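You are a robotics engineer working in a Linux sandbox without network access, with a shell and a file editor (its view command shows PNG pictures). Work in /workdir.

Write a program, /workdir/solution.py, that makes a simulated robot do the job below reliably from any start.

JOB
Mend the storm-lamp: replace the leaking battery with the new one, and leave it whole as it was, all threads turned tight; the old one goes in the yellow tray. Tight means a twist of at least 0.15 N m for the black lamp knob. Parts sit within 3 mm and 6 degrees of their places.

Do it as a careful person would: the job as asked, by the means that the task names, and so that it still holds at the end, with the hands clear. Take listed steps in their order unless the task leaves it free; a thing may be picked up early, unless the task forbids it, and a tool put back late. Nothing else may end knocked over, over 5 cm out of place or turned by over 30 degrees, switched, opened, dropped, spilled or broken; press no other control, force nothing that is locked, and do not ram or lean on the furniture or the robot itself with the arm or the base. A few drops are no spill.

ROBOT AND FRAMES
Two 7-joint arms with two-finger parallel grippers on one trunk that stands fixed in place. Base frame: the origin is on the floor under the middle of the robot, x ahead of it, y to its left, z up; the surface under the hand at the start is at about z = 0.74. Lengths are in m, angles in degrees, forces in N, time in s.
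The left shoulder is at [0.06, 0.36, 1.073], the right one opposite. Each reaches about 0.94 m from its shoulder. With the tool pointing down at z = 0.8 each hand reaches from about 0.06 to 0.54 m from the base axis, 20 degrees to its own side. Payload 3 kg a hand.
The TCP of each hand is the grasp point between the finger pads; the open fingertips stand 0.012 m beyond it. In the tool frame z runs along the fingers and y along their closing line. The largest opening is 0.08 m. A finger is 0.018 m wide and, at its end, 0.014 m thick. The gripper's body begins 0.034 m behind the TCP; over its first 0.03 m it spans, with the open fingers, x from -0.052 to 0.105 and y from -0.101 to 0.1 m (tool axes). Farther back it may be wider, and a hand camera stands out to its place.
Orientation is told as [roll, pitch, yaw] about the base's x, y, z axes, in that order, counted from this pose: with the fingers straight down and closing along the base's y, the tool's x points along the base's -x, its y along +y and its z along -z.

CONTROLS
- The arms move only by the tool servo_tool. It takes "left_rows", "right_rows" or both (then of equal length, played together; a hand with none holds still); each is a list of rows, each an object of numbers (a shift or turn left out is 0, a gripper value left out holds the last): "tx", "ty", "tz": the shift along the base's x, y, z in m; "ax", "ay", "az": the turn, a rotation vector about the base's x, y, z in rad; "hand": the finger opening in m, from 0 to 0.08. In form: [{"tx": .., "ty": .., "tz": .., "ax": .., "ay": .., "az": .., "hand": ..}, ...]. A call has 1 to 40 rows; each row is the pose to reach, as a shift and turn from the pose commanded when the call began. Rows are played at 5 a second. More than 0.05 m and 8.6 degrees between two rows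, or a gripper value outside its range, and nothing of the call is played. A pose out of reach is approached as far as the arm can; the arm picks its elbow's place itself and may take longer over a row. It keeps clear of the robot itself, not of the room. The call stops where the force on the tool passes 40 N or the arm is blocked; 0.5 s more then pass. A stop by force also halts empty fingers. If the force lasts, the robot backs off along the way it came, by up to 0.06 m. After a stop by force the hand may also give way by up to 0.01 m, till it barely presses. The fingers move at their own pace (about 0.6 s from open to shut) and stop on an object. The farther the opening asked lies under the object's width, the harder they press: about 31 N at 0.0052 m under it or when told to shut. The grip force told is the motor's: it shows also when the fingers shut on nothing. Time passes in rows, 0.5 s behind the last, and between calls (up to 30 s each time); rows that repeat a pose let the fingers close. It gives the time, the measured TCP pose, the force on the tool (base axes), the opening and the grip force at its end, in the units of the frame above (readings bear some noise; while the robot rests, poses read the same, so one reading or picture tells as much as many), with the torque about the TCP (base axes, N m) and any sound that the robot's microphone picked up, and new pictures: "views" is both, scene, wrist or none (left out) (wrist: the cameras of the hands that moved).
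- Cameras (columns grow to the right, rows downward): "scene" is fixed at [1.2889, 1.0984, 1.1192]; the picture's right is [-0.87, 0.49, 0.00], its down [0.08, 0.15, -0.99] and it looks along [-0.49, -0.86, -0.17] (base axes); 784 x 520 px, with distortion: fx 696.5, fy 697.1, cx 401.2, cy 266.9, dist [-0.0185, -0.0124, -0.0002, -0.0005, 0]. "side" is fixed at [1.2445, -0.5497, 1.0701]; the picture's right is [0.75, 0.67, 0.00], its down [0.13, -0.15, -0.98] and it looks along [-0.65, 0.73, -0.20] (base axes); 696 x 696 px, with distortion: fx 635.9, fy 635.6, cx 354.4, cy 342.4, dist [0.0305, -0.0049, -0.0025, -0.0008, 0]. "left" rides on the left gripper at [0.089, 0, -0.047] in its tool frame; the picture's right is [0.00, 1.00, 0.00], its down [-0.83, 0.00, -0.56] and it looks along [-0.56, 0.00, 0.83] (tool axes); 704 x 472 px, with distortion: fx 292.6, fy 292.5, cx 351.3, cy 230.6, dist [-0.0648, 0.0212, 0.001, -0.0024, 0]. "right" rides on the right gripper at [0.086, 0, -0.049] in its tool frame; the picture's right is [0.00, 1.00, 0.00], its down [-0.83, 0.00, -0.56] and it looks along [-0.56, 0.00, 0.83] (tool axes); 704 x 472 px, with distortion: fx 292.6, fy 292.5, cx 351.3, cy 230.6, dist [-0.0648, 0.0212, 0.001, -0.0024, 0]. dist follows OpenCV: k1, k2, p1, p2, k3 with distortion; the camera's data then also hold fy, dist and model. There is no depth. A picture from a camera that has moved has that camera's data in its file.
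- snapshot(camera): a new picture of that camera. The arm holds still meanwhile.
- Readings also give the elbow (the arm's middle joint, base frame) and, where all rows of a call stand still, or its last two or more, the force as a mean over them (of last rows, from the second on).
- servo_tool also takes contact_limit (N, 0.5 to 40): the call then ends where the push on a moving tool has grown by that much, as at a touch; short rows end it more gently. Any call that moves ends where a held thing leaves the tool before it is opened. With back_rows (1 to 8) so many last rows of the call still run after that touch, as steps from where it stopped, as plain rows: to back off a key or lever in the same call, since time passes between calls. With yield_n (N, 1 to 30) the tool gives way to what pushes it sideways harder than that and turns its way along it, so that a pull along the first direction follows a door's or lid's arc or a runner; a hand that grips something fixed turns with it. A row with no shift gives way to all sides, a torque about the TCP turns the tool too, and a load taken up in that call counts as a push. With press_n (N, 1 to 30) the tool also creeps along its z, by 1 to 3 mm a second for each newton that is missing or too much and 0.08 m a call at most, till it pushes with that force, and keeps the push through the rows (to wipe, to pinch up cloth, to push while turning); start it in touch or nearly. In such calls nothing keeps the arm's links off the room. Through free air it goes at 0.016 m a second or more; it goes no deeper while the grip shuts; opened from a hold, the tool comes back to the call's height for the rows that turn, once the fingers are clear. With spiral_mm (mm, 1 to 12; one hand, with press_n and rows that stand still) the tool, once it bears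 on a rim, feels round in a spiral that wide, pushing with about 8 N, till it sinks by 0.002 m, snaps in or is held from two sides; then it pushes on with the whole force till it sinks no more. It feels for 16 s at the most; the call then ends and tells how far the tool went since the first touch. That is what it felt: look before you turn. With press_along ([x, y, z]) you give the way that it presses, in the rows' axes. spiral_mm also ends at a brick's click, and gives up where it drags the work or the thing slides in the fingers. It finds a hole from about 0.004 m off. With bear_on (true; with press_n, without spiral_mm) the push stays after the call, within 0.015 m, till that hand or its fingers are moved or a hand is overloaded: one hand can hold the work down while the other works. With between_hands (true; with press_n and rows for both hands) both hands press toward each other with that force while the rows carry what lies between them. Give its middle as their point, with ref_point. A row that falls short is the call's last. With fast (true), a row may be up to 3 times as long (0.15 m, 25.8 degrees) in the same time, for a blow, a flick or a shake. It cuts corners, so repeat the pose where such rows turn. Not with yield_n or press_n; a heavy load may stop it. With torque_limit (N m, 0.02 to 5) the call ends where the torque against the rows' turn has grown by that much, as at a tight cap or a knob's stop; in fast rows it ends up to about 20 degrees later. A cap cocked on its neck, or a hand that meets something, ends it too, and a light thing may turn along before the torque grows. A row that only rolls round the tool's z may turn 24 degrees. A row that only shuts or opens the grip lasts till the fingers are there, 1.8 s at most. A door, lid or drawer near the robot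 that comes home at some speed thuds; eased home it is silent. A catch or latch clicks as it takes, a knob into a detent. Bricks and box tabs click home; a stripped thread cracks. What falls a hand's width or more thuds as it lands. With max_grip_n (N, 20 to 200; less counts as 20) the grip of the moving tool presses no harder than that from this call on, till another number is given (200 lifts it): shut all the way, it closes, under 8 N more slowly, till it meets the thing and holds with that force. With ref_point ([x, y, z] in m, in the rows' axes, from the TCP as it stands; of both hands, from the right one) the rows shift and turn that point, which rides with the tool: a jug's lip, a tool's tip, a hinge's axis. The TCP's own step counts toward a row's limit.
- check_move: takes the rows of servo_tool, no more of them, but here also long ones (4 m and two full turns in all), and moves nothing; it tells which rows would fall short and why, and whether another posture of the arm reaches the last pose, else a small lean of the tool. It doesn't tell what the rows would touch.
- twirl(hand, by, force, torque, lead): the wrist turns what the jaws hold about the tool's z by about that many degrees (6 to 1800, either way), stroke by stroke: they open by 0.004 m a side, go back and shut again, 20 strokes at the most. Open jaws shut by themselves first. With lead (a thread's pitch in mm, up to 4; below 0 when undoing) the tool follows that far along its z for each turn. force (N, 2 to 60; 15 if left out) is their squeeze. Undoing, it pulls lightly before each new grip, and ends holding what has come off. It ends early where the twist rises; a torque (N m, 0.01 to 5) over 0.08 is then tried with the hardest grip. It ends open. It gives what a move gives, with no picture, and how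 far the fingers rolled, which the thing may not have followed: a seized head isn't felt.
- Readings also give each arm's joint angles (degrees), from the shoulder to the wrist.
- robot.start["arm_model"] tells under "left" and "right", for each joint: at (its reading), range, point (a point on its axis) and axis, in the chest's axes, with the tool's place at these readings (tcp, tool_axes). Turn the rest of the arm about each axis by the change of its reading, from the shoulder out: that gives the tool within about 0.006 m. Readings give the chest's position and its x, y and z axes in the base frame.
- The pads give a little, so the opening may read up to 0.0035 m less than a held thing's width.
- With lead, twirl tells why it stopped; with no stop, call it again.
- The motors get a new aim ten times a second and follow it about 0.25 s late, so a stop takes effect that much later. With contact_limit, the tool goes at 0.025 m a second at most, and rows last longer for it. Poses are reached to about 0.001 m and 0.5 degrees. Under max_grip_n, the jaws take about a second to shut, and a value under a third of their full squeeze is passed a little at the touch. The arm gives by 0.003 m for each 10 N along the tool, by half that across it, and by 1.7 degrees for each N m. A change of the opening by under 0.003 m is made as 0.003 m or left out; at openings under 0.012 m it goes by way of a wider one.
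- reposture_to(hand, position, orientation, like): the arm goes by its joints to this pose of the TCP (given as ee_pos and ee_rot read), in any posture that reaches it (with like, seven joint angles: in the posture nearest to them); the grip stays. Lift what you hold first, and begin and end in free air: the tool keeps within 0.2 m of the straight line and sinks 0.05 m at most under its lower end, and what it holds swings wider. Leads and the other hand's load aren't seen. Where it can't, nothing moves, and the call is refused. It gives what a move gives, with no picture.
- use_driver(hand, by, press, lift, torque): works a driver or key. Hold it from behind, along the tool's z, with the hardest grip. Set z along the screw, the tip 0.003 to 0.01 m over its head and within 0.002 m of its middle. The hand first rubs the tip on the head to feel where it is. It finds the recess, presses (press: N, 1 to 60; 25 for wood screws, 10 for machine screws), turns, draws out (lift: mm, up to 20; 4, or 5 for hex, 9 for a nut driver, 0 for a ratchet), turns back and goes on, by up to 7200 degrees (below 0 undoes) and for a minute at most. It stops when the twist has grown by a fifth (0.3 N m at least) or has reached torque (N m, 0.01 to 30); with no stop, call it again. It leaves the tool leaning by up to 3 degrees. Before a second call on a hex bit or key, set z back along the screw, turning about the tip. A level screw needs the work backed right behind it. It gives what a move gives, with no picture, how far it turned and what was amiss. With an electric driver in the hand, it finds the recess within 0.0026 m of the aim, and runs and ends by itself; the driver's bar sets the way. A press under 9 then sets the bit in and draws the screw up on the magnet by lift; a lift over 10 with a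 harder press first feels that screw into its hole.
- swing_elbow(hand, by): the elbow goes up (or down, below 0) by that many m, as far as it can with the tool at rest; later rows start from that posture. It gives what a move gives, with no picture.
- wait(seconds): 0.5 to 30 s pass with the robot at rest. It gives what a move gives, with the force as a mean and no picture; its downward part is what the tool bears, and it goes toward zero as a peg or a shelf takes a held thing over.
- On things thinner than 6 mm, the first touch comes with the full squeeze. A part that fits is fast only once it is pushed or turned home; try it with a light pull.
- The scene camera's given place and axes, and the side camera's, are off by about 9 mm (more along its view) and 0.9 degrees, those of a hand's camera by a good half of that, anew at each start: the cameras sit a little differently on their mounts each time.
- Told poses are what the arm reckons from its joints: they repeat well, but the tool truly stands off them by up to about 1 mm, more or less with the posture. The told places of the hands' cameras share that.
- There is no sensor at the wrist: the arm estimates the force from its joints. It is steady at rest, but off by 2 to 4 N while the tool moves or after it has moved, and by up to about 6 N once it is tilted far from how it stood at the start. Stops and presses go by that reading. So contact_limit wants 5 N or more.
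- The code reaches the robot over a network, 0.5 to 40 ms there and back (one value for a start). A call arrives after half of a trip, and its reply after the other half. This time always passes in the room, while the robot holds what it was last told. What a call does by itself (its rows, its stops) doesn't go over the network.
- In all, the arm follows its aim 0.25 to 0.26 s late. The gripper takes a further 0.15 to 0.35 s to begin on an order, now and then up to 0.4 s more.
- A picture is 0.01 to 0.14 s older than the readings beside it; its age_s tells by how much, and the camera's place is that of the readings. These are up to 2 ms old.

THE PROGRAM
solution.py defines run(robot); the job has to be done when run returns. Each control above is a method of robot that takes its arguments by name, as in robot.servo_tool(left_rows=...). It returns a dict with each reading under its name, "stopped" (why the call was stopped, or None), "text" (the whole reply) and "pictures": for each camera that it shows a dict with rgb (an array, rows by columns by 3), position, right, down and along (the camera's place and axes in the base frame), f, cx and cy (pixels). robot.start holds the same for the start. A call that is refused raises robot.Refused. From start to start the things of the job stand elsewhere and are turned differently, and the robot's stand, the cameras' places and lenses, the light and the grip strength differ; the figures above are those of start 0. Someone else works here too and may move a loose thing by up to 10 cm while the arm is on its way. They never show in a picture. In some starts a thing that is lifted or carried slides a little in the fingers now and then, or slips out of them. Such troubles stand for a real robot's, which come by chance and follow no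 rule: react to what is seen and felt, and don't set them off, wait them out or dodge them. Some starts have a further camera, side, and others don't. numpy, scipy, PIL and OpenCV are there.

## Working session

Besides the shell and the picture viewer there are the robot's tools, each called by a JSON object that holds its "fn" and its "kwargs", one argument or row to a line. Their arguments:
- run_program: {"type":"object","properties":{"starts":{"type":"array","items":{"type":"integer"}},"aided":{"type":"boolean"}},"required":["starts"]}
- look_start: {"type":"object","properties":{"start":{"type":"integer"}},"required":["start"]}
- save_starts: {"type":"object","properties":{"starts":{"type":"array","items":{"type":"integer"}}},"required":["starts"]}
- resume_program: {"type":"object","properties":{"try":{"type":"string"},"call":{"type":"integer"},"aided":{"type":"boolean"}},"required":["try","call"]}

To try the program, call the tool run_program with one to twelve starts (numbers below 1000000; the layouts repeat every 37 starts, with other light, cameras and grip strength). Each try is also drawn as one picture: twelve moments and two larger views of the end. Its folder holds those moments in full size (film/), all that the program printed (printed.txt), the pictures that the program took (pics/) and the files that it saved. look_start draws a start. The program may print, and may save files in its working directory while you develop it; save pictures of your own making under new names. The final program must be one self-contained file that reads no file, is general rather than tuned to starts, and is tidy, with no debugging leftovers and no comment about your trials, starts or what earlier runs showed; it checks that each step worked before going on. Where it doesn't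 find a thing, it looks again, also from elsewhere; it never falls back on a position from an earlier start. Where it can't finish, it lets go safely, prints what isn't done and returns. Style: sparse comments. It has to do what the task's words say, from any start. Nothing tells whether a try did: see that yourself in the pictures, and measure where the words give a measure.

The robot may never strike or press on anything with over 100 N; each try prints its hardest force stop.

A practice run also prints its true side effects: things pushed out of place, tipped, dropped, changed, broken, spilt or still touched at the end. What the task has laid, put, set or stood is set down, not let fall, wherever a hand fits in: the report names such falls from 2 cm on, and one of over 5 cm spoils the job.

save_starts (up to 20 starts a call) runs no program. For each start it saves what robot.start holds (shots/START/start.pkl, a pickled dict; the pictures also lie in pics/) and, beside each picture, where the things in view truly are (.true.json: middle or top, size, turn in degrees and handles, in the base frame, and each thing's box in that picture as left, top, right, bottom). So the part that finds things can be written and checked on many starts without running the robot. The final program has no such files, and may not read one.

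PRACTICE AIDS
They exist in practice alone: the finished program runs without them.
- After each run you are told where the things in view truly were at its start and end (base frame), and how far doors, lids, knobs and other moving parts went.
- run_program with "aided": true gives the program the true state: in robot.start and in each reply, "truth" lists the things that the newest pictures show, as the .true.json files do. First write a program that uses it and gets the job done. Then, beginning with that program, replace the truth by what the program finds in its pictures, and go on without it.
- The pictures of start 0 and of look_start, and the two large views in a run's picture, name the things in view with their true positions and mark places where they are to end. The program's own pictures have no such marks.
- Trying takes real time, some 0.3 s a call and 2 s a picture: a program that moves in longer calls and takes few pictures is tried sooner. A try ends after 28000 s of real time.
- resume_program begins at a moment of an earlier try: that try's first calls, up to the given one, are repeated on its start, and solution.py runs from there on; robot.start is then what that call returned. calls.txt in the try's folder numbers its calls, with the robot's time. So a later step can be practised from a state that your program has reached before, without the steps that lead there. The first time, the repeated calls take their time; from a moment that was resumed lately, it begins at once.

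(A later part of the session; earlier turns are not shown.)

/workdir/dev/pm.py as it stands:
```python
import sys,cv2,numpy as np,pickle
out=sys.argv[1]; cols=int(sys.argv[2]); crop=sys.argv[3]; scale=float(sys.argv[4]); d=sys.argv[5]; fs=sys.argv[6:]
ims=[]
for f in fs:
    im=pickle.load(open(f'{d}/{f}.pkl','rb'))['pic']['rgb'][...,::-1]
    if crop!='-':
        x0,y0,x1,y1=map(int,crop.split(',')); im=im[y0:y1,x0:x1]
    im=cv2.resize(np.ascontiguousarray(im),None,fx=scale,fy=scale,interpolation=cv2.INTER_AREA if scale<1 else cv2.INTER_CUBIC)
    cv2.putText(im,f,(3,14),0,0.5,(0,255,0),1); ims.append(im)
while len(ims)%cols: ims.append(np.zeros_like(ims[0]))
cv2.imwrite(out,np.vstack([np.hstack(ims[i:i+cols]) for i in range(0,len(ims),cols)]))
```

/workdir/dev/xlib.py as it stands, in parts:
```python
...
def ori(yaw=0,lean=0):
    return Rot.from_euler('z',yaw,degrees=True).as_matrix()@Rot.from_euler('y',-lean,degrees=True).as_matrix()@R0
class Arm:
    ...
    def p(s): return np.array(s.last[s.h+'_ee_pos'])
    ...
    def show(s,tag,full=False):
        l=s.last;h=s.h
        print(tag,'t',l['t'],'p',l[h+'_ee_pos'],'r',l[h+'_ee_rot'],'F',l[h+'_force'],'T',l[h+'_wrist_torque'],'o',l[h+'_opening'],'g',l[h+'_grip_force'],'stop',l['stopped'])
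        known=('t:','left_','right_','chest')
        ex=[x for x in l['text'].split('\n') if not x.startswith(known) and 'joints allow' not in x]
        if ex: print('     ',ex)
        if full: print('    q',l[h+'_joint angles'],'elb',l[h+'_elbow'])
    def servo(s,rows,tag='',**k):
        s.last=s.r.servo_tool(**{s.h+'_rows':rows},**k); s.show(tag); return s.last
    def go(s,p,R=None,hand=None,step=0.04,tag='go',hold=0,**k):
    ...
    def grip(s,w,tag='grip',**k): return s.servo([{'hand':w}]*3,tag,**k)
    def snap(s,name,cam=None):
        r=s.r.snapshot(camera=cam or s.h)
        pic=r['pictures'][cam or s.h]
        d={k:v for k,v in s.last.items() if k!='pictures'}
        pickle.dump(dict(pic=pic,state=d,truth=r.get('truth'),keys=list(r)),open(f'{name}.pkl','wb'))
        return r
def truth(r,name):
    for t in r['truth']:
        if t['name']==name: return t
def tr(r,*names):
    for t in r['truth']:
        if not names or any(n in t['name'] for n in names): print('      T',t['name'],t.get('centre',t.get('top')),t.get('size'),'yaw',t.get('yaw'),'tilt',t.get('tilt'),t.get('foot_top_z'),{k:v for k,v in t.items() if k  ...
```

{"fn": "resume_program", "kwargs": {
  "try": "009_start7",
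  "call": 125,
  "aided": true
}}

```text
start 7: the program ran to its end; ended at 413 s after 68 calls; force stops 0; side effects: none; picture: runs/010_start7/film.png
truly, at the start (base frame, m): storm lamp base middle [0.691, -0.134, 0.831], turned -57.0 degrees; new battery middle [0.818, -0.343, 0.757], turned 2.0 degrees; red lamp housing middle [0.691, -0.134, 0.816], turned -57.0 degrees; frosted lamp globe middle [0.691, -0.134, 0.845], turned -57.0 degrees; red lamp hood middle [0.691, -0.134, 0.893], turned -57.0 degrees; black lamp knob middle [0.691, -0.134, 0.923], turned -57.0 degrees; scrap top [0.759, 0.115, 0.744], turned -100.0 degrees; battery board middle [0.761, -0.499, 0.744], turned -51.0 degrees
truly, at the end (base frame, m): storm lamp base middle [0.691, -0.138, 0.831], turned -49.0 degrees; new battery middle [0.818, -0.343, 0.757], turned 2.0 degrees; red lamp housing middle [0.661, 0.0, 0.79], turned -50.0 degrees; frosted lamp globe middle [0.66, -0.3, 0.777], turned -50.0 degrees; red lamp hood middle [0.559, -0.17, 0.757], turned -49.0 degrees; black lamp knob middle [0.56, -0.05, 0.752], turned 117.0 degrees; leaking battery middle [0.706, -0.156, 0.783], turned -49.0 degrees; scrap top [0.759, 0.115, 0.744], turned -100.0 degrees; storm lamp leaflet middle [0.991, -0.221, 0.873], turned -78.0 degrees; yellow tray middle [0.759, 0.115, 0.751], turned -100.0 degrees; battery board middle [0.761, -0.499, 0.744], turned -51.0 degrees; small orange t-shirt middle [0.962, 0.196, 0.773], its own corners (two of the hem, then the upper outer ends) [[0.897, 0.19, 0.741], [0.945, 0.194, 0.741], [0.995, 0.096, 0.741], [0.908, 0.269, 0.741]], the middle of its top edge [1.042, 0.183, 0.742], 19% lying open
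tool x,y 0.072 0 rod tip z_tool -0.0706 False [-0.2, -0.8, 6.1]
tool x,y 0.08 0 rod tip z_tool -0.0577 True [1.0, 0.5, 4.2]
tool x,y 0.09 0 rod tip z_tool -0.0521 True [1.0, 0.1, 1.5]
tool x,y 0.1 0 rod tip z_tool -0.053 True [2.7, -0.8, 3.5]
tool x,y 0.108 0 rod tip z_tool -0.0685 True [1.2, -0.3, 1.3]
tool x,y 0.045 0 rod tip z_tool -0.0812 False [1.7, 0.1, 1.5]
tool x,y 0.06 0 rod tip z_tool -0.0754 True [0.8, 0.9, 1.9]
tool x,y 0.035 0.012 rod tip z_tool -0.1017 False [0.6, -1.0, 0.1]
tool x,y 0.045 0.012 rod tip z_tool -0.1009 False [2.9, 0.4, 0.9]
tool x,y 0.09 0.018 rod tip z_tool -0.0818 False [1.2, -1.1, 0.9]
tool x,y -0.04 0.016 rod tip z_tool -0.0447 True [1.2, -2.3, 1.9]
tool x,y -0.04 0.024 rod tip z_tool -0.0925 False [0.8, 1.3, 1.4]
tool x,y -0.057 0 rod tip z_tool -0.1019 False [1.1, -1.4, 2.7]
      T storm lamp base [0.691, -0.138, 0.831] [0.118, 0.118, 0.182] yaw -49.0 tilt 0 [0.74, 0.922] {}
lean 30 [ 0.8093 -0.1513  0.7678] True
lean 40 [ 0.8106 -0.1509  0.7643] True
lean 50 [ 0.8102 -0.1499  0.7807] True
```

```bash
cd /workdir
cat > dev/e8.py <<'E'
def run(robot):
    a=Arm(robot,'right')
    a.last=robot.wait(seconds=0.5)
    sh=a.show
    a.show=lambda tag='',full=False: sh(tag,full) if tag!='go' or 'reach' in a.last['text'] else None
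    L=np.array([0.691,-0.138]); yw=-49; d=np.array([np.cos(np.radians(yw)),np.sin(np.radians(yw))])
    a.go([L[0],L[1],1.0],ori(40),hand=0.06)
    R=ori(yw+180,35); P=L+0.027*d; Q=L+0.045*d
    a.go([Q[0],Q[1],1.0],R); a.go([Q[0],Q[1],0.84],R); a.snap('f0')
    a.go([P[0],P[1],0.82],R); a.go([P[0],P[1],0.792],R,step=0.01); a.go([P[0],P[1],0.792],R,tag='at'); a.show('',True); a.snap('f1')
    a.grip(0.0,max_grip_n=40); r=a.snap('f2'); tr(r,'leak','base')
    for z in (0.794,0.797,0.802,0.81,0.83):
        a.go([P[0],P[1],z],R,step=0.002,tag='lift')
    r=a.snap('f3'); tr(r,'leak','base')
    a.go([Q[0],Q[1],0.85],R);a.go([Q[0],Q[1],1.0],R); 
    a.go([L[0]-0.03,L[1],1.0],ori(180,-38)); a.go([L[0]-0.03,L[1],0.92],ori(180,-38));a.snap('f4'); a.go([L[0]-0.03,L[1],1.0],ori(180,-38))
    a.go([0.70,-0.02,1.0],ori(135,35)); a.snap('s5','side');a.snap('s6','scene')
    T=np.array([0.759,0.115])
    a.go([T[0],T[1],1.0],ori(20,35),tag='tray');a.show('',True)
E
cat dev/xlib.py dev/e8.py > solution.py
```

```text
(no output)
```

{"fn": "resume_program", "kwargs": {
  "try": "009_start7",
  "call": 125,
  "aided": true
}}

```text
start 7: the program ran to its end; ended at 339 s after 27 calls; force stops 0; side effects: sl leaked is still touched; picture: runs/011_start7/film.png
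truly, at the start (base frame, m): storm lamp base middle [0.691, -0.134, 0.831], turned -57.0 degrees; new battery middle [0.818, -0.343, 0.757], turned 2.0 degrees; red lamp housing middle [0.691, -0.134, 0.816], turned -57.0 degrees; frosted lamp globe middle [0.691, -0.134, 0.845], turned -57.0 degrees; red lamp hood middle [0.691, -0.134, 0.893], turned -57.0 degrees; black lamp knob middle [0.691, -0.134, 0.923], turned -57.0 degrees; scrap top [0.759, 0.115, 0.744], turned -100.0 degrees; battery board middle [0.761, -0.499, 0.744], turned -51.0 degrees
truly, at the end (base frame, m): storm lamp base middle [0.691, -0.138, 0.831], turned -49.0 degrees; new battery middle [0.818, -0.343, 0.757], turned 2.0 degrees; red lamp housing middle [0.661, 0.0, 0.79], turned -50.0 degrees; frosted lamp globe middle [0.66, -0.3, 0.777], turned -50.0 degrees; red lamp hood middle [0.559, -0.17, 0.757], turned -49.0 degrees; black lamp knob middle [0.56, -0.05, 0.752], turned 117.0 degrees; leaking battery middle [0.763, 0.117, 0.991], turned -161.0 degrees; scrap top [0.759, 0.115, 0.744], turned -100.0 degrees; yellow tray middle [0.759, 0.115, 0.751], turned -100.0 degrees; small orange t-shirt middle [0.962, 0.196, 0.773], its own corners (two of the hem, then the upper outer ends) [[0.897, 0.19, 0.741], [0.945, 0.194, 0.741], [0.995, 0.096, 0.741], [0.908, 0.269, 0.741]], the middle of its top edge [1.042, 0.183, 0.742], 19% lying open; storm lamp leaflet middle [0.99, -0.221, 0.873], turned -78.0 degrees
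at t 314.9 p [0.709, -0.1585, 0.7921] r [0.0, -34.7, 131.2] F [-0.8, -1.0, 1.3] T [-0.07, -0.24, -0.07] o 0.0597 g 0.2 stop None
 t 314.9 p [0.709, -0.1585, 0.7921] r [0.0, -34.7, 131.2] F [-0.8, -1.0, 1.3] T [-0.07, -0.24, -0.07] o 0.0597 g 0.2 stop None
    q [-31.0, 83.5, 68.3, 72.8, -41.0, 76.4, -103.1] elb [0.3719, -0.4579, 1.0782]
grip t 317.0 p [0.7091, -0.1581, 0.7921] r [0.2, -35.1, 131.1] F [0.1, -0.4, 2.7] T [-0.1, -0.25, -0.07] o 0.04 g 27.0 stop None
      T storm lamp base [0.691, -0.138, 0.831] [0.118, 0.118, 0.182] yaw -49.0 tilt 0 [0.74, 0.922] {}
      T leaking battery [0.707, -0.156, 0.783] [0.026, 0.04, 0.034] yaw -49.0 tilt 0 [0.766, 0.8] {}
lift t 317.9 p [0.7079, -0.1586, 0.7938] r [0.0, -34.6, 130.7] F [-1.3, 0.1, 1.7] T [-0.11, -0.32, -0.16] o 0.04 g 27.0 stop None
lift t 318.9 p [0.7095, -0.1583, 0.7971] r [0.2, -35.1, 131.2] F [-1.4, 0.6, -0.1] T [-0.16, -0.26, -0.1] o 0.04 g 27.2 stop None
lift t 320.1 p [0.7085, -0.1589, 0.802] r [-0.3, -35.3, 130.9] F [-1.2, -1.4, 0.5] T [0.12, -0.27, -0.2] o 0.04 g 26.9 stop None
lift t 321.6 p [0.7086, -0.1582, 0.8105] r [0.2, -35.0, 131.1] F [-0.8, -0.6, -0.1] T [-0.01, -0.15, -0.07] o 0.04 g 26.6 stop None
lift t 324.1 p [0.709, -0.158, 0.829] r [0.2, -35.1, 131.1] F [0.4, -1.1, -0.1] T [0.11, -0.19, -0.2] o 0.04 g 26.6 stop None
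      T storm lamp base [0.691, -0.138, 0.831] [0.118, 0.118, 0.182] yaw -49.0 tilt 0 [0.74, 0.922] {}
      T leaking battery [0.707, -0.155, 0.82] [0.026, 0.04, 0.034] yaw -49.0 tilt 0 [0.803, 0.837] {}
tray t 339.1 p [0.7603, 0.1155, 1.0007] r [0.3, -35.1, 19.6] F [0.0, 0.0, -1.0] T [-0.04, -0.34, -0.23] o 0.04 g 27.0 stop None
 t 339.1 p [0.7603, 0.1155, 1.0007] r [0.3, -35.1, 19.6] F [0.0, 0.0, -1.0] T [-0.04, -0.34, -0.23] o 0.04 g 27.0 stop None
    q [12.1, 51.1, 34.1, 70.3, -53.8, 37.5, 43.8] elb [0.333, -0.254, 1.2179]
```

```bash
cd /workdir; python3 dev/pm.py dev/m.png 4 200,100,500,440 1.5 runs/011_start7 f0 f1 f3 f4; python3 - <<'E'
import cv2,pickle,numpy as np
im=pickle.load(open('/workdir/runs/011_start7/f4.pkl','rb'))['pic']['rgb'][...,::-1]
c=cv2.resize(np.ascontiguousarray(im[180:340,270:430]),None,fx=4,fy=4,interpolation=cv2.INTER_CUBIC)
c=np.clip((c/255.)**0.6*300,0,255).astype(np.uint8)
m=cv2.imread('/workdir/dev/m.png')
s=pickle.load(open('/workdir/runs/011_start7/s5.pkl','rb'))['pic']['rgb'][...,::-1]
s=s[:640,:696]
b=np.hstack([c,s]); b=np.pad(b,((0,0),(0,m.shape[1]-b.shape[1]),(0,0)))
cv2.imwrite('/workdir/dev/m.png',np.vstack([m,b]))
E
```

```text
(no output)
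```

View /workdir/dev/m.png

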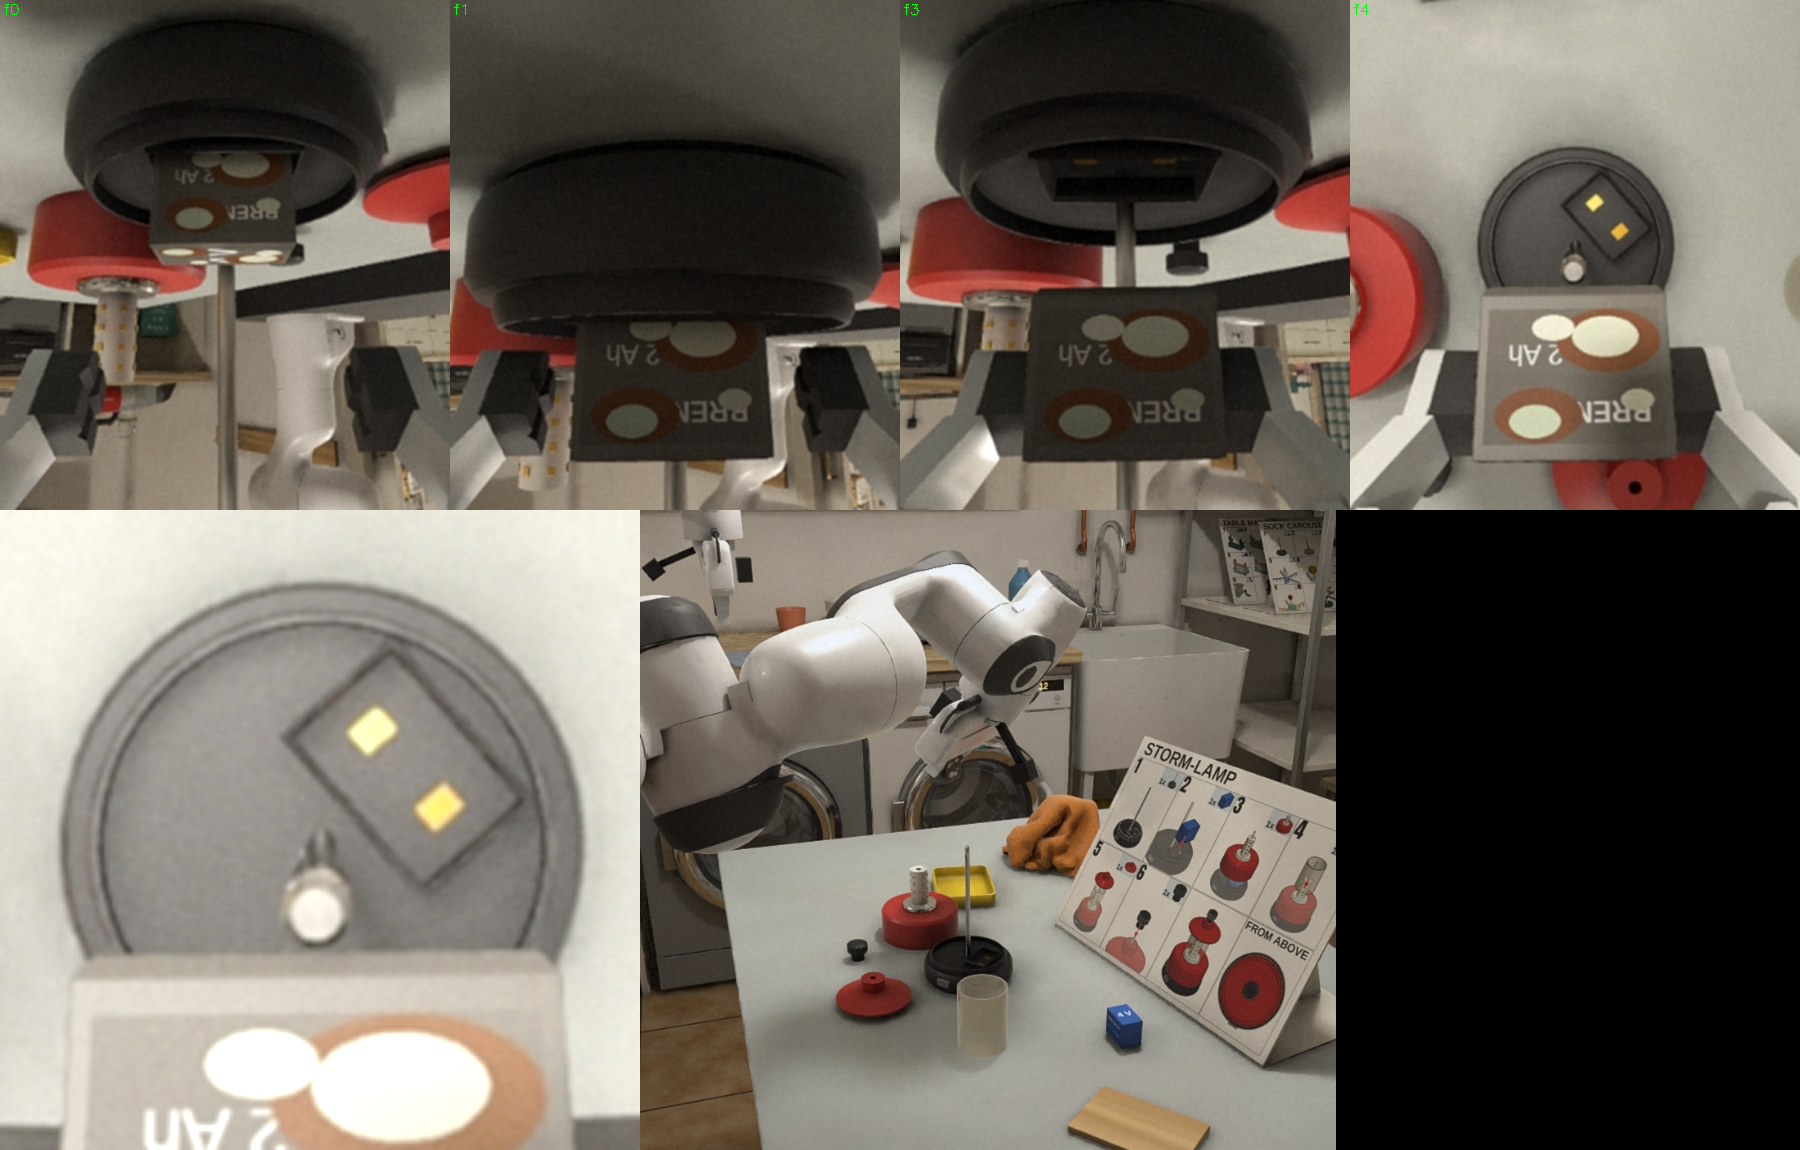

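```bash
cd /workdir
sed -n 126,160p runs/011_start7/calls.txt | tr '\n' ';'; cat > dev/e9.py <<'E'
def run(robot):
    a=Arm(robot,'right')
    a.last=robot.wait(seconds=0.5)
    sh=a.show
    a.show=lambda tag='',full=False: sh(tag,full) if tag!='go' or 'reach' in a.last['text'] else None
    yw=-49; d=np.array([np.cos(np.radians(yw)),np.sin(np.radians(yw))]); t=np.array([-d[1],d[0]])
    P0=np.array([0.7089,-0.1583])
    for dr,dt,dy in [(0,0,0),(1,0,0),(-1,0,0),(0,1,0),(0,-1,0),(2,0,0),(-2,0,0),(0,2,0),(0,-2,0),(0,0,3),(0,0,-3),(0,0,6),(3,0,0),(0,3,0)]:
        R=ori(yw+180+dy,35); P=P0+(dr*d+dt*t)/1000
        a.go([P[0],P[1],0.806],R); a.go([P[0],P[1],0.806],R)
        a.go([P[0],P[1],0.789],R,contact_limit=8,step=0.002)
        e=a.p[:2]-P0
        r=robot.snapshot(camera='right')
        print(dr,dt,dy,'z',a.p[2],'e',round(e@d*1000,1),round(e@t*1000,1),a.last['right_force'],[(x['centre'],x['yaw'],x['tilt']) for x in r['truth'] if 'base' in x['name'] or 'leak' in x['name']])
        a.go([P[0],P[1],0.806],R)
E
cat dev/xlib.py dev/e9.py > solution.py
```

```text
126 304.6 s wait;127 307.6 s servo_tool;128 310.7 s servo_tool;129 312.1 s servo_tool;130 312.1 s snapshot;131 313.0 s servo_tool;132 314.1 s servo_tool;133 314.9 s servo_tool;134 314.9 s snapshot;135 317.0 s servo_tool;136 317.0 s snapshot;137 317.9 s servo_tool;138 318.9 s servo_tool;139 320.1 s servo_tool;140 321.6 s servo_tool;141 324.1 s servo_tool;142 324.2 s snapshot;143 324.9 s servo_tool;144 326.3 s servo_tool;145 329.1 s servo_tool;146 330.8 s servo_tool;147 330.8 s snapshot;148 332.5 s servo_tool;149 335.3 s servo_tool;150 335.3 s snapshot;151 335.4 s snapshot;152 339.1 s servo_tool;
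```

{"fn": "resume_program", "kwargs": {
  "try": "011_start7",
  "call": 140,
  "aided": true
}}

```text
start 7: the program ran to its end; ended at 387 s after 71 calls; force stops 0; side effects: sl leaked is still touched; picture: runs/012_start7/film.png
truly, at the start (base frame, m): storm lamp base middle [0.691, -0.134, 0.831], turned -57.0 degrees; new battery middle [0.818, -0.343, 0.757], turned 2.0 degrees; red lamp housing middle [0.691, -0.134, 0.816], turned -57.0 degrees; frosted lamp globe middle [0.691, -0.134, 0.845], turned -57.0 degrees; red lamp hood middle [0.691, -0.134, 0.893], turned -57.0 degrees; black lamp knob middle [0.691, -0.134, 0.923], turned -57.0 degrees; scrap top [0.759, 0.115, 0.744], turned -100.0 degrees; battery board middle [0.761, -0.499, 0.744], turned -51.0 degrees
truly, at the end (base frame, m): storm lamp base middle [0.69, -0.137, 0.831], turned -49.0 degrees; new battery middle [0.818, -0.343, 0.757], turned 2.0 degrees; red lamp housing middle [0.661, 0.0, 0.79], turned -50.0 degrees; frosted lamp globe middle [0.66, -0.3, 0.777], turned -50.0 degrees; red lamp hood middle [0.559, -0.17, 0.757], turned -49.0 degrees; black lamp knob middle [0.56, -0.05, 0.752], turned 117.0 degrees; leaking battery middle [0.709, -0.154, 0.797], turned -49.0 degrees; scrap top [0.759, 0.115, 0.744], turned -100.0 degrees; storm lamp leaflet middle [0.99, -0.221, 0.873], turned -78.0 degrees; yellow tray middle [0.759, 0.115, 0.751], turned -100.0 degrees; battery board middle [0.761, -0.499, 0.744], turned -51.0 degrees; small orange t-shirt middle [0.962, 0.196, 0.773], its own corners (two of the hem, then the upper outer ends) [[0.897, 0.19, 0.741], [0.945, 0.194, 0.741], [0.995, 0.096, 0.741], [0.908, 0.269, 0.741]],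 the middle of its top edge [1.042, 0.183, 0.742], 19% lying open
0 0 0 z 0.7922 e 0.4 0.2 [-0.2, 0.2, 0.7] [([0.691, -0.138, 0.831], -49.0, 0), ([0.708, -0.156, 0.783], -49.0, 0)]
1 0 0 z 0.7921 e 0.7 0.2 [-1.0, -1.5, 4.5] [([0.691, -0.138, 0.831], -49.0, 0), ([0.708, -0.156, 0.783], -50.0, 0)]
-1 0 0 z 0.7921 e -0.4 0.1 [-1.5, -1.6, 4.8] [([0.691, -0.138, 0.831], -49.0, 0), ([0.707, -0.156, 0.783], -50.0, 0)]
0 1 0 z 0.7961 e 0.6 0.4 [-1.3, -2.4, 0.3] [([0.692, -0.138, 0.831], -49.0, 0), ([0.708, -0.156, 0.787], -49.0, 1)]
0 -1 0 z 0.7921 e -0.1 -0.4 [0.6, 0.1, 1.9] [([0.692, -0.138, 0.831], -49.0, 0), ([0.707, -0.156, 0.783], -49.0, 0)]
2 0 0 z 0.7921 e 1.4 0.1 [-1.0, 0.4, 1.9] [([0.692, -0.138, 0.831], -49.0, 0), ([0.708, -0.157, 0.783], -49.0, 0)]
-2 0 0 z 0.7921 e -1.7 0.2 [0.2, -1.6, 2.9] [([0.691, -0.137, 0.831], -49.0, 0), ([0.706, -0.154, 0.783], -49.0, 0)]
0 2 0 z 0.7975 e 0.3 1.4 [-0.6, -0.9, 1.9] [([0.69, -0.137, 0.831], -49.0, 0), ([0.708, -0.155, 0.789], -49.0, 0)]
0 -2 0 z 0.7922 e -0.6 -1.2 [-1.3, -1.4, 0.7] [([0.69, -0.137, 0.831], -49.0, 0), ([0.706, -0.156, 0.783], -49.0, 0)]
0 0 3 z 0.7983 e -0.2 0.5 [0.5, -0.1, 0.0] [([0.69, -0.137, 0.831], -49.0, 0), ([0.707, -0.155, 0.789], -46.0, 0)]
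0 0 -3 z 0.7962 e -0.7 -0.3 [-1.2, -0.4, 1.2] [([0.69, -0.137, 0.831], -49.0, 0), ([0.706, -0.155, 0.787], -52.0, 0)]
0 0 6 z 0.7987 e -0.9 0.1 [0.2, 0.2, 2.9] [([0.69, -0.137, 0.831], -49.0, 0), ([0.706, -0.155, 0.789], -43.0, 0)]
3 0 0 z 0.8 e 3.6 -0.3 [0.3, 0.3, 1.8] [([0.69, -0.137, 0.831], -49.0, 0), ([0.709, -0.159, 0.791], -49.0, 0)]
0 3 0 z 0.7999 e 0.4 3.8 [-0.7, -0.6, 0.7] [([0.69, -0.137, 0.831], -49.0, 0), ([0.71, -0.154, 0.791], -49.0, 0)]
```

```bash
cd /workdir
cat > dev/e10.py <<'E'
def run(robot):
    a=Arm(robot,'right')
    a.last=robot.wait(seconds=0.5)
    sh=a.show
    a.show=lambda tag='',full=False: sh(tag,full) if tag!='go' or 'reach' in a.last['text'] else None
    L=np.array([0.691,-0.138]); R=ori(180,-38)
    a.go([L[0],L[1],1.0],ori(60),hand=0.06); a.go([L[0],L[1],1.0],ori(170)); a.go([L[0],L[1],1.0],R)
    def tt(r,*n): return [(x['centre'],x['yaw'],x['tilt']) for x in r['truth'] if any(k in x['name'] for k in n)]
    def pick(xy,z,R,w,f):
        a.go([xy[0],xy[1],1.0],R,hand=w); a.go([xy[0],xy[1],z+0.02],R); a.go([xy[0],xy[1],z],R,step=0.01); a.go([xy[0],xy[1],z],R)
        a.grip(0.0,max_grip_n=f); a.go([xy[0],xy[1],1.03],R,step=0.02)
    def trials(name,offs,z0,z1,R):
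        for dx,dy in offs:
            P=L+np.array([dx,dy])/1000
            a.go([P[0],P[1],z0],R); a.go([P[0],P[1],z0],R); e0=(a.p[:2]-L)*1000
            a.go([P[0],P[1],z1],R,contact_limit=8,step=0.003)
            r=robot.snapshot(camera='right')
            print(name,dx,dy,'z',a.p[2],'e',e0.round(1),((a.p[:2]-L)*1000).round(1),a.last['right_force'],tt(r,'base',name))
            b=truth(r,'storm lamp base')
            a.go([P[0],P[1],z0],R)
    pick([0.6604,0.0],0.8335,R,0.06,40)
    a.go([L[0],L[1],1.03],R)
    trials('housing',[(0,0),(1.5,0),(-1.5,0),(0,1.5),(0,-1.5),(3,0),(0,3),(-3,0),(0,-3),(5,0)],1.02,0.955,R)
    a.go([L[0],L[1],1.02],R); a.go([L[0],L[1],0.95],R,contact_limit=8,step=0.003,tag='in'); a.go([L[0],L[1],0.855],R,contact_limit=8,step=0.004,tag='in')
    a.grip(0.06); a.go([L[0],L[1],1.0],R); r=a.snap('g0'); print(tt(r,'base','housing'))
    pick([0.6601,-0.30],0.809,R,0.08,20)
    a.go([L[0],L[1],1.03],R); a.go([L[0],L[1],0.90],R,step=0.01)
    trials('globe',[(0,0),(2,0),(0,2),(-3,0),(0,-3),(5,0)],0.895,0.872,R)
    a.go([L[0],L[1],0.895],R);a.go([L[0],L[1],0.872],R,contact_limit=8,step=0.003,tag='in')
    a.grip(0.08); a.go([L[0],L[1],1.0],R); r=a.snap('g1'); print(tt(r,'base','globe'))
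    a.go([L[0],L[1],1.0],ori(90)); R=ori(0); a.go([L[0],L[1],1.0],R)
    pick([0.5597,-0.1699],0.7745,R,0.06,30)
    a.go([L[0],L[1],1.03],R)
    trials('hood',[(0,0),(1.5,0),(-1.5,0),(0,1.5),(0,-1.5),(3,0),(0,3),(-3,0),(0,-3),(5,0)],0.96,0.906,R)
    a.go([L[0],L[1],0.96],R);a.go([L[0],L[1],0.906],R,contact_limit=8,step=0.003,tag='in')
    a.grip(0.06); a.go([L[0],L[1],1.0],R); r=a.snap('g2'); print(tt(r,'base','hood'))
    pick([0.5605,-0.0502],0.7575,R,0.06,30)
    a.go([L[0],L[1],1.03],R)
E
cat dev/xlib.py dev/e10.py > solution.py
```

```text
(no output)
```

{"fn": "resume_program", "kwargs": {
  "try": "009_start7",
  "call": 125,
  "aided": true
}}

```text
start 7: the program ran to its end; ended at 550 s after 181 calls; force stops 0; side effects: sl knob is still touched; picture: runs/013_start7/film.png
truly, at the start (base frame, m): storm lamp base middle [0.691, -0.134, 0.831], turned -57.0 degrees; new battery middle [0.818, -0.343, 0.757], turned 2.0 degrees; red lamp housing middle [0.691, -0.134, 0.816], turned -57.0 degrees; frosted lamp globe middle [0.691, -0.134, 0.845], turned -57.0 degrees; red lamp hood middle [0.691, -0.134, 0.893], turned -57.0 degrees; black lamp knob middle [0.691, -0.134, 0.923], turned -57.0 degrees; scrap top [0.759, 0.115, 0.744], turned -100.0 degrees; battery board middle [0.761, -0.499, 0.744], turned -51.0 degrees
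truly, at the end (base frame, m): storm lamp base middle [0.69, -0.137, 0.831], turned -49.0 degrees; new battery middle [0.818, -0.343, 0.757], turned 2.0 degrees; red lamp housing middle [0.69, -0.138, 0.816], turned -47.0 degrees; frosted lamp globe middle [0.691, -0.138, 0.845], turned -49.0 degrees; red lamp hood middle [0.69, -0.138, 0.893], turned -47.0 degrees; black lamp knob middle [0.692, -0.137, 1.026], turned 117.0 degrees; leaking battery middle [0.706, -0.157, 0.783], turned -49.0 degrees; scrap top [0.759, 0.115, 0.744], turned -100.0 degrees; storm lamp leaflet middle [0.99, -0.221, 0.873], turned -78.0 degrees; yellow tray middle [0.759, 0.115, 0.751], turned -100.0 degrees
nded pose now lies on the row's line, as far along as the tool got"]
grip t 460.8 p [0.6911, -0.1379, 0.8769] r [-0.3, 38.1, 179.8] F [1.2, -1.6, 0.6] T [0.03, -0.03, -0.04] o 0.0795 g 0.0 stop None
[([0.691, -0.138, 0.831], -49.0, 0), ([0.69, -0.137, 0.845], -50.0, 0)]
grip t 475.0 p [0.56, -0.1703, 0.775] r [0.2, -0.1, 0.0] F [0.5, -0.4, 1.9] T [-0.07, -0.07, 0.01] o 0.0294 g 27.2 stop None
hood 0 0 z 0.9109 e [-0.1 -0.1] [0.6 0.6] [0.2, -1.5, -0.2] [([0.691, -0.138, 0.831], -49.0, 0), ([0.69, -0.137, 0.893], -48.0, 0)]
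hood 1.5 0 z 0.911 e [1.6 0.4] [0.7 0.6] [0.6, -0.9, 1.9] [([0.691, -0.138, 0.831], -49.0, 0), ([0.69, -0.137, 0.893], -48.0, 0)]
hood -1.5 0 z 0.9414 e [-1.6 -0.3] [-0.5 -0.1] [2.1, -1.3, 1.1] [([0.691, -0.138, 0.831], -49.0, 0), ([0.689, -0.138, 0.924], -48.0, 1)]
hood 0 1.5 z 0.9374 e [0.9 1.1] [0.6 1. ] [1.8, -1.5, 1.2] [([0.691, -0.138, 0.831], -49.0, 0), ([0.69, -0.137, 0.92], -48.0, 1)]
hood 0 -1.5 z 0.9373 e [-0.3 -1.6] [ 0.3 -0.8] [1.8, -0.2, 1.3] [([0.691, -0.138, 0.831], -49.0, 0), ([0.69, -0.138, 0.92], -48.0, 1)]
hood 3 0 z 0.9231 e [3.  0.5] [ 2.5 -0.3] [-0.7, -1.2, 1.8] [([0.691, -0.138, 0.831], -49.0, 0), ([0.691, -0.138, 0.906], -47.0, 1)]
hood 0 3 z 0.9551 e [0.3 2.8] [1.2 2.4] [0.9, -0.7, 1.6] [([0.691, -0.138, 0.831], -49.0, 0), ([0.69, -0.135, 0.938], -48.0, 1)]
hood -3 0 z 0.9572 e [-3.6  0. ] [-2.9  0.7] [0.4, -1.0, 3.3] [([0.691, -0.138, 0.831], -49.0, 0), ([0.686, -0.137, 0.94], -48.0, 1)]
hood 0 -3 z 0.9425 e [ 0.2 -2.7] [ 0.8 -2.2] [2.3, 3.3, 0.0] [([0.69, -0.138, 0.832], -49.0, 1), ([0.69, -0.14, 0.925], -48.0, 1)]
hood 5 0 z 0.9564 e [5.4 0.1] [ 5.5 -0.1] [0.1, -0.5, 0.0] [([0.69, -0.137, 0.831], -49.0, 0), ([0.695, -0.138, 0.939], -47.0, 1)]
in t 535.5 p [0.6913, -0.1382, 0.9106] r [0.0, -0.1, -0.3] F [0.1, -0.6, 1.7] T [0.11, -0.1, 0.05] o 0.0293 g 26.6 stop stopped in row 18 (right hand): the force on the tool changed by as much as was asked; the commanded pose now lies on the row's line, as far along as the tool got
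      ["stopped in row 18 (right hand): the force on the tool changed by as much as was asked; the commanded pose now lies on the row's line, as far along as the tool got"]
grip t 537.0 p [0.6907, -0.1378, 0.9102] r [0.0, -0.1, -0.3] F [0.5, -1.2, 1.9] T [0.18, -0.09, 0.01] o 0.0603 g 0.2 stop None
[([0.69, -0.137, 0.831], -49.0, 0), ([0.69, -0.138, 0.893], -47.0, 0)]
grip t 545.1 p [0.5609, -0.0498, 0.7574] r [-0.3, -0.1, 0.0] F [2.6, -0.7, -0.1] T [0.11, 0.16, 0.09] o 0.0275 g 26.4 stop None
```

```bash
cd /workdir; grep -E '^(housing|globe|in )' runs/013_start7/printed.txt | cut -c1-190; tail -1 runs/013_start7/calls.txt
```

```text
housing 0 0 z 0.9551 e [ 0.5 -1.2] [-0.3  0.1] [1.0, -0.7, -1.0] [([0.691, -0.138, 0.831], -49.0, 0), ([0.691, -0.137, 0.913], -50.0, 0)]
housing 1.5 0 z 0.9549 e [ 1.4 -0.2] [ 1.  -0.1] [1.5, -0.7, -1.0] [([0.691, -0.138, 0.831], -49.0, 0), ([0.692, -0.138, 0.912], -50.0, 0)]
housing -1.5 0 z 0.9546 e [-1.9 -0.2] [-0.2 -0.2] [3.5, -1.2, 0.3] [([0.691, -0.138, 0.831], -49.0, 0), ([0.691, -0.138, 0.912], -49.0, 1)]
housing 0 1.5 z 0.9544 e [-0.4  1. ] [0.4 1.6] [0.9, -2.7, -1.5] [([0.691, -0.138, 0.831], -50.0, 0), ([0.692, -0.136, 0.912], -49.0, 1)]
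housing 0 -1.5 z 0.9545 e [ 0.3 -1. ] [ 0.1 -1.3] [0.4, -0.1, -1.5] [([0.691, -0.138, 0.831], -50.0, 0), ([0.691, -0.139, 0.912], -49.0, 1)]
housing 3 0 z 0.9767 e [ 2.6 -0.6] [3.  0.1] [-0.1, -1.4, -1.8] [([0.691, -0.138, 0.831], -50.0, 0), ([0.694, -0.137, 0.934], -49.0, 1)]
housing 0 3 z 0.9551 e [0.  3.5] [-0.7  2.4] [2.6, -1.3, -1.5] [([0.691, -0.137, 0.832], -50.0, 1), ([0.691, -0.135, 0.913], -49.0, 0)]
housing -3 0 z 0.9552 e [-3.   0.6] [-2.7 -0.5] [3.6, 1.7, -2.8] [([0.69, -0.138, 0.832], -50.0, 0), ([0.689, -0.138, 0.912], -49.0, 0)]
housing 0 -3 z 0.9553 e [-0.4 -2.8] [ 0.1 -2.3] [0.6, 2.7, -2.1] [([0.691, -0.138, 0.832], -50.0, 0), ([0.692, -0.139, 0.913], -49.0, 1)]
housing 5 0 z 0.9771 e [ 5.2 -0.5] [5.3 0. ] [2.3, -0.6, 1.0] [([0.691, -0.138, 0.831], -49.0, 0), ([0.697, -0.137, 0.934], -49.0, 1)]
in t 404.0 p [0.6906, -0.1382, 0.9495] r [0.2, 38.3, -179.6] F [1.0, -2.7, 0.2] T [0.2, -0.01, 0.08] o 0.0237 g 26.8 stop None
in t 409.7 p [0.6905, -0.137, 0.8586] r [0.4, 37.9, -179.8] F [2.9, -0.4, 2.0] T [-0.07, 0.09, -0.09] o 0.0237 g 26.6 stop stopped in row 24 (right hand): the force on the tool changed by as
globe 0 0 z 0.8769 e [0.4 0.1] [-0.3  0.5] [1.1, 1.0, -0.8] [([0.691, -0.138, 0.831], -49.0, 0), ([0.69, -0.137, 0.846], -49.0, 0)]
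globe 2 0 z 0.8767 e [1.5 0.3] [2.  0.3] [2.0, 0.1, 0.6] [([0.691, -0.138, 0.831], -49.0, 0), ([0.692, -0.137, 0.846], -50.0, 0)]
globe 0 2 z 0.8768 e [0.5 2.3] [-0.3  1.6] [1.1, 1.6, -0.3] [([0.691, -0.138, 0.831], -49.0, 0), ([0.69, -0.136, 0.846], -50.0, 0)]
globe -3 0 z 0.8772 e [-3.3  0.2] [-1.9  0.2] [3.2, -0.7, 1.1] [([0.691, -0.138, 0.831], -49.0, 0), ([0.689, -0.138, 0.846], -50.0, 1)]
globe 0 -3 z 0.8769 e [-0.1 -3.3] [ 0.3 -1.6] [1.7, -0.8, 0.9] [([0.691, -0.138, 0.831], -49.0, 0), ([0.69, -0.139, 0.846], -50.0, 0)]
globe 5 0 z 0.8835 e [ 4.9 -0.4] [5.9 0.7] [3.2, -0.8, 0.0] [([0.691, -0.138, 0.831], -49.0, 0), ([0.696, -0.137, 0.852], -50.0, 1)]
in t 459.2 p [0.6911, -0.1379, 0.8769] r [-0.3, 38.1, 179.8] F [1.1, -1.7, 1.1] T [0.06, -0.05, -0.04] o 0.0576 g 15.9 stop stopped in row 8 (right hand): the force on the tool changed by as
in t 535.5 p [0.6913, -0.1382, 0.9106] r [0.0, -0.1, -0.3] F [0.1, -0.6, 1.7] T [0.11, -0.1, 0.05] o 0.0293 g 26.6 stop stopped in row 18 (right hand): the force on the tool changed by as mu
306 549.8 s servo_tool
```

```bash
cd /workdir
cat > dev/e11.py <<'E'
def run(robot):
    a=Arm(robot,'right')
    a.last=robot.wait(seconds=0.5)
    sh=a.show
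    a.show=lambda tag='',full=False: sh(tag,full) if tag!='go' or 'reach' in a.last['text'] else None
    L=np.array([0.6905,-0.1378]); R=ori(90)
    def tt(*n):
        r=robot.snapshot(camera='right')
        print('     ',[(x['centre'],x['yaw'],x['tilt']) for x in r['truth'] if any(k in x['name'] for k in ('base','knob'))])
    a.go([L[0],L[1],1.0],R); a.go([L[0],L[1],0.945],R);a.go([L[0],L[1],0.945],R)
    a.go([L[0],L[1],0.925],R,contact_limit=8,step=0.002,tag='on'); tt()
    n=10;ang=np.radians(150)
    for i in range(18):
        rows=[dict(az=-ang*(k+1)/n,tz=-0.001*150/360*(k+1)/n) for k in range(n)]
        k=dict(press_n=5) if i<3 else {}
        a.servo(rows,'cw%d'%i,torque_limit=0.12,**k); 
        if i<4 or i>10: tt()
        if a.last['stopped'] and i>5: break
        z=a.p[2]
        a.grip(0.04,tag='go'); a.go([L[0],L[1],z],R); a.go([L[0],L[1],z],R); a.grip(0,tag='go')
    for j in range(12):
        a.servo([dict(az=-np.radians(3))],'step'); tt()
E
cat dev/xlib.py dev/e11.py > solution.py
```

```text
(no output)
```

{"fn": "resume_program", "kwargs": {
  "try": "013_start7",
  "call": 306,
  "aided": true
}}

```text
start 7: the program ran to its end; ended at 663 s after 80 calls; force stops 0; side effects: sl knob is still touched; picture: runs/014_start7/film.png
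truly, at the start (base frame, m): storm lamp base middle [0.691, -0.134, 0.831], turned -57.0 degrees; new battery middle [0.818, -0.343, 0.757], turned 2.0 degrees; red lamp housing middle [0.691, -0.134, 0.816], turned -57.0 degrees; frosted lamp globe middle [0.691, -0.134, 0.845], turned -57.0 degrees; red lamp hood middle [0.691, -0.134, 0.893], turned -57.0 degrees; black lamp knob middle [0.691, -0.134, 0.923], turned -57.0 degrees; scrap top [0.759, 0.115, 0.744], turned -100.0 degrees; battery board middle [0.761, -0.499, 0.744], turned -51.0 degrees
truly, at the end (base frame, m): storm lamp base middle [0.691, -0.137, 0.831], turned -51.0 degrees; new battery middle [0.818, -0.343, 0.757], turned 2.0 degrees; red lamp housing middle [0.691, -0.137, 0.816], turned -49.0 degrees; frosted lamp globe middle [0.692, -0.137, 0.845], turned -52.0 degrees; red lamp hood middle [0.691, -0.136, 0.893], turned -50.0 degrees; black lamp knob middle [0.691, -0.137, 0.926], turned 98.0 degrees; leaking battery middle [0.706, -0.156, 0.783], turned -51.0 degrees; scrap top [0.759, 0.115, 0.744], turned -100.0 degrees; yellow tray middle [0.759, 0.115, 0.751], turned -100.0 degrees; storm lamp leaflet middle [0.99, -0.221, 0.873], turned -78.0 degrees; battery board middle [0.761, -0.499, 0.744], turned -51.0 degrees
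d pose is now the measured one']
step t 654.3 p [0.6903, -0.1375, 0.931] r [0.3, -0.1, 28.1] F [0.3, -1.7, 2.1] T [0.15, -0.11, 0.04] o 0.0278 g 27.3 stop None
      [([0.691, -0.137, 0.831], -51.0, 0), ([0.691, -0.137, 0.926], 132.0, 0)]
step t 655.1 p [0.6903, -0.1374, 0.931] r [0.3, -0.1, 25.0] F [1.8, -0.9, 2.1] T [0.16, 0.08, 0.02] o 0.0278 g 26.3 stop None
      [([0.691, -0.137, 0.831], -51.0, 0), ([0.691, -0.137, 0.926], 129.0, 0)]
step t 655.9 p [0.6903, -0.1374, 0.9309] r [0.3, -0.2, 22.0] F [1.3, 0.2, 1.2] T [0.04, -0.05, 0.04] o 0.0278 g 26.9 stop None
      [([0.691, -0.137, 0.831], -51.0, 0), ([0.691, -0.137, 0.926], 126.0, 0)]
step t 656.7 p [0.6902, -0.1372, 0.9308] r [0.3, -0.2, 18.9] F [0.7, 1.2, 1.7] T [-0.11, 0.0, 0.0] o 0.0278 g 27.5 stop None
      [([0.691, -0.137, 0.831], -51.0, 0), ([0.691, -0.137, 0.926], 123.0, 0)]
step t 657.5 p [0.6902, -0.1372, 0.9308] r [0.3, -0.2, 15.9] F [0.5, -1.6, 1.9] T [0.23, -0.08, 0.01] o 0.0278 g 27.2 stop None
      [([0.691, -0.137, 0.831], -51.0, 0), ([0.691, -0.137, 0.926], 120.0, 0)]
step t 658.3 p [0.6902, -0.1371, 0.9308] r [0.3, -0.2, 12.9] F [0.0, -2.0, 1.7] T [0.28, -0.14, -0.01] o 0.0278 g 27.0 stop None
      [([0.691, -0.137, 0.831], -51.0, 0), ([0.691, -0.137, 0.926], 117.0, 0)]
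step t 659.1 p [0.6902, -0.137, 0.9308] r [0.3, -0.2, 9.9] F [0.0, 1.7, 0.8] T [-0.07, -0.11, 0.0] o 0.0278 g 26.8 stop None
      [([0.691, -0.137, 0.831], -51.0, 0), ([0.691, -0.137, 0.926], 114.0, 0)]
step t 659.9 p [0.6902, -0.137, 0.9308] r [0.3, -0.2, 6.9] F [1.3, 1.2, 0.8] T [-0.06, 0.09, 0.01] o 0.0278 g 26.9 stop None
      [([0.691, -0.137, 0.831], -51.0, 0), ([0.691, -0.137, 0.926], 111.0, 0)]
step t 660.7 p [0.6902, -0.1369, 0.9308] r [0.3, -0.2, 3.8] F [2.6, 0.1, 1.8] T [0.04, 0.18, 0.0] o 0.0278 g 26.8 stop None
      [([0.691, -0.137, 0.831], -51.0, 0), ([0.691, -0.137, 0.926], 107.0, 0)]
step t 661.5 p [0.6902, -0.1369, 0.9308] r [0.3, -0.2, 0.8] F [1.0, -0.7, 0.6] T [0.23, -0.1, -0.02] o 0.0278 g 26.9 stop None
      [([0.691, -0.137, 0.831], -51.0, 0), ([0.691, -0.137, 0.926], 104.0, 0)]
step t 662.3 p [0.6902, -0.1368, 0.9308] r [0.3, -0.2, -1.9] F [0.4, -0.8, 0.8] T [0.07, -0.14, -0.01] o 0.0278 g 26.9 stop None
      [([0.691, -0.137, 0.831], -51.0, 0), ([0.691, -0.137, 0.926], 102.0, 0)]
step t 663.1 p [0.6902, -0.1367, 0.9308] r [0.3, -0.2, -5.0] F [1.0, 1.6, 1.1] T [-0.09, -0.05, 0.04] o 0.0278 g 27.4 stop None
      [([0.691, -0.137, 0.831], -51.0, 0), ([0.691, -0.137, 0.926], 98.0, 0)]
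```

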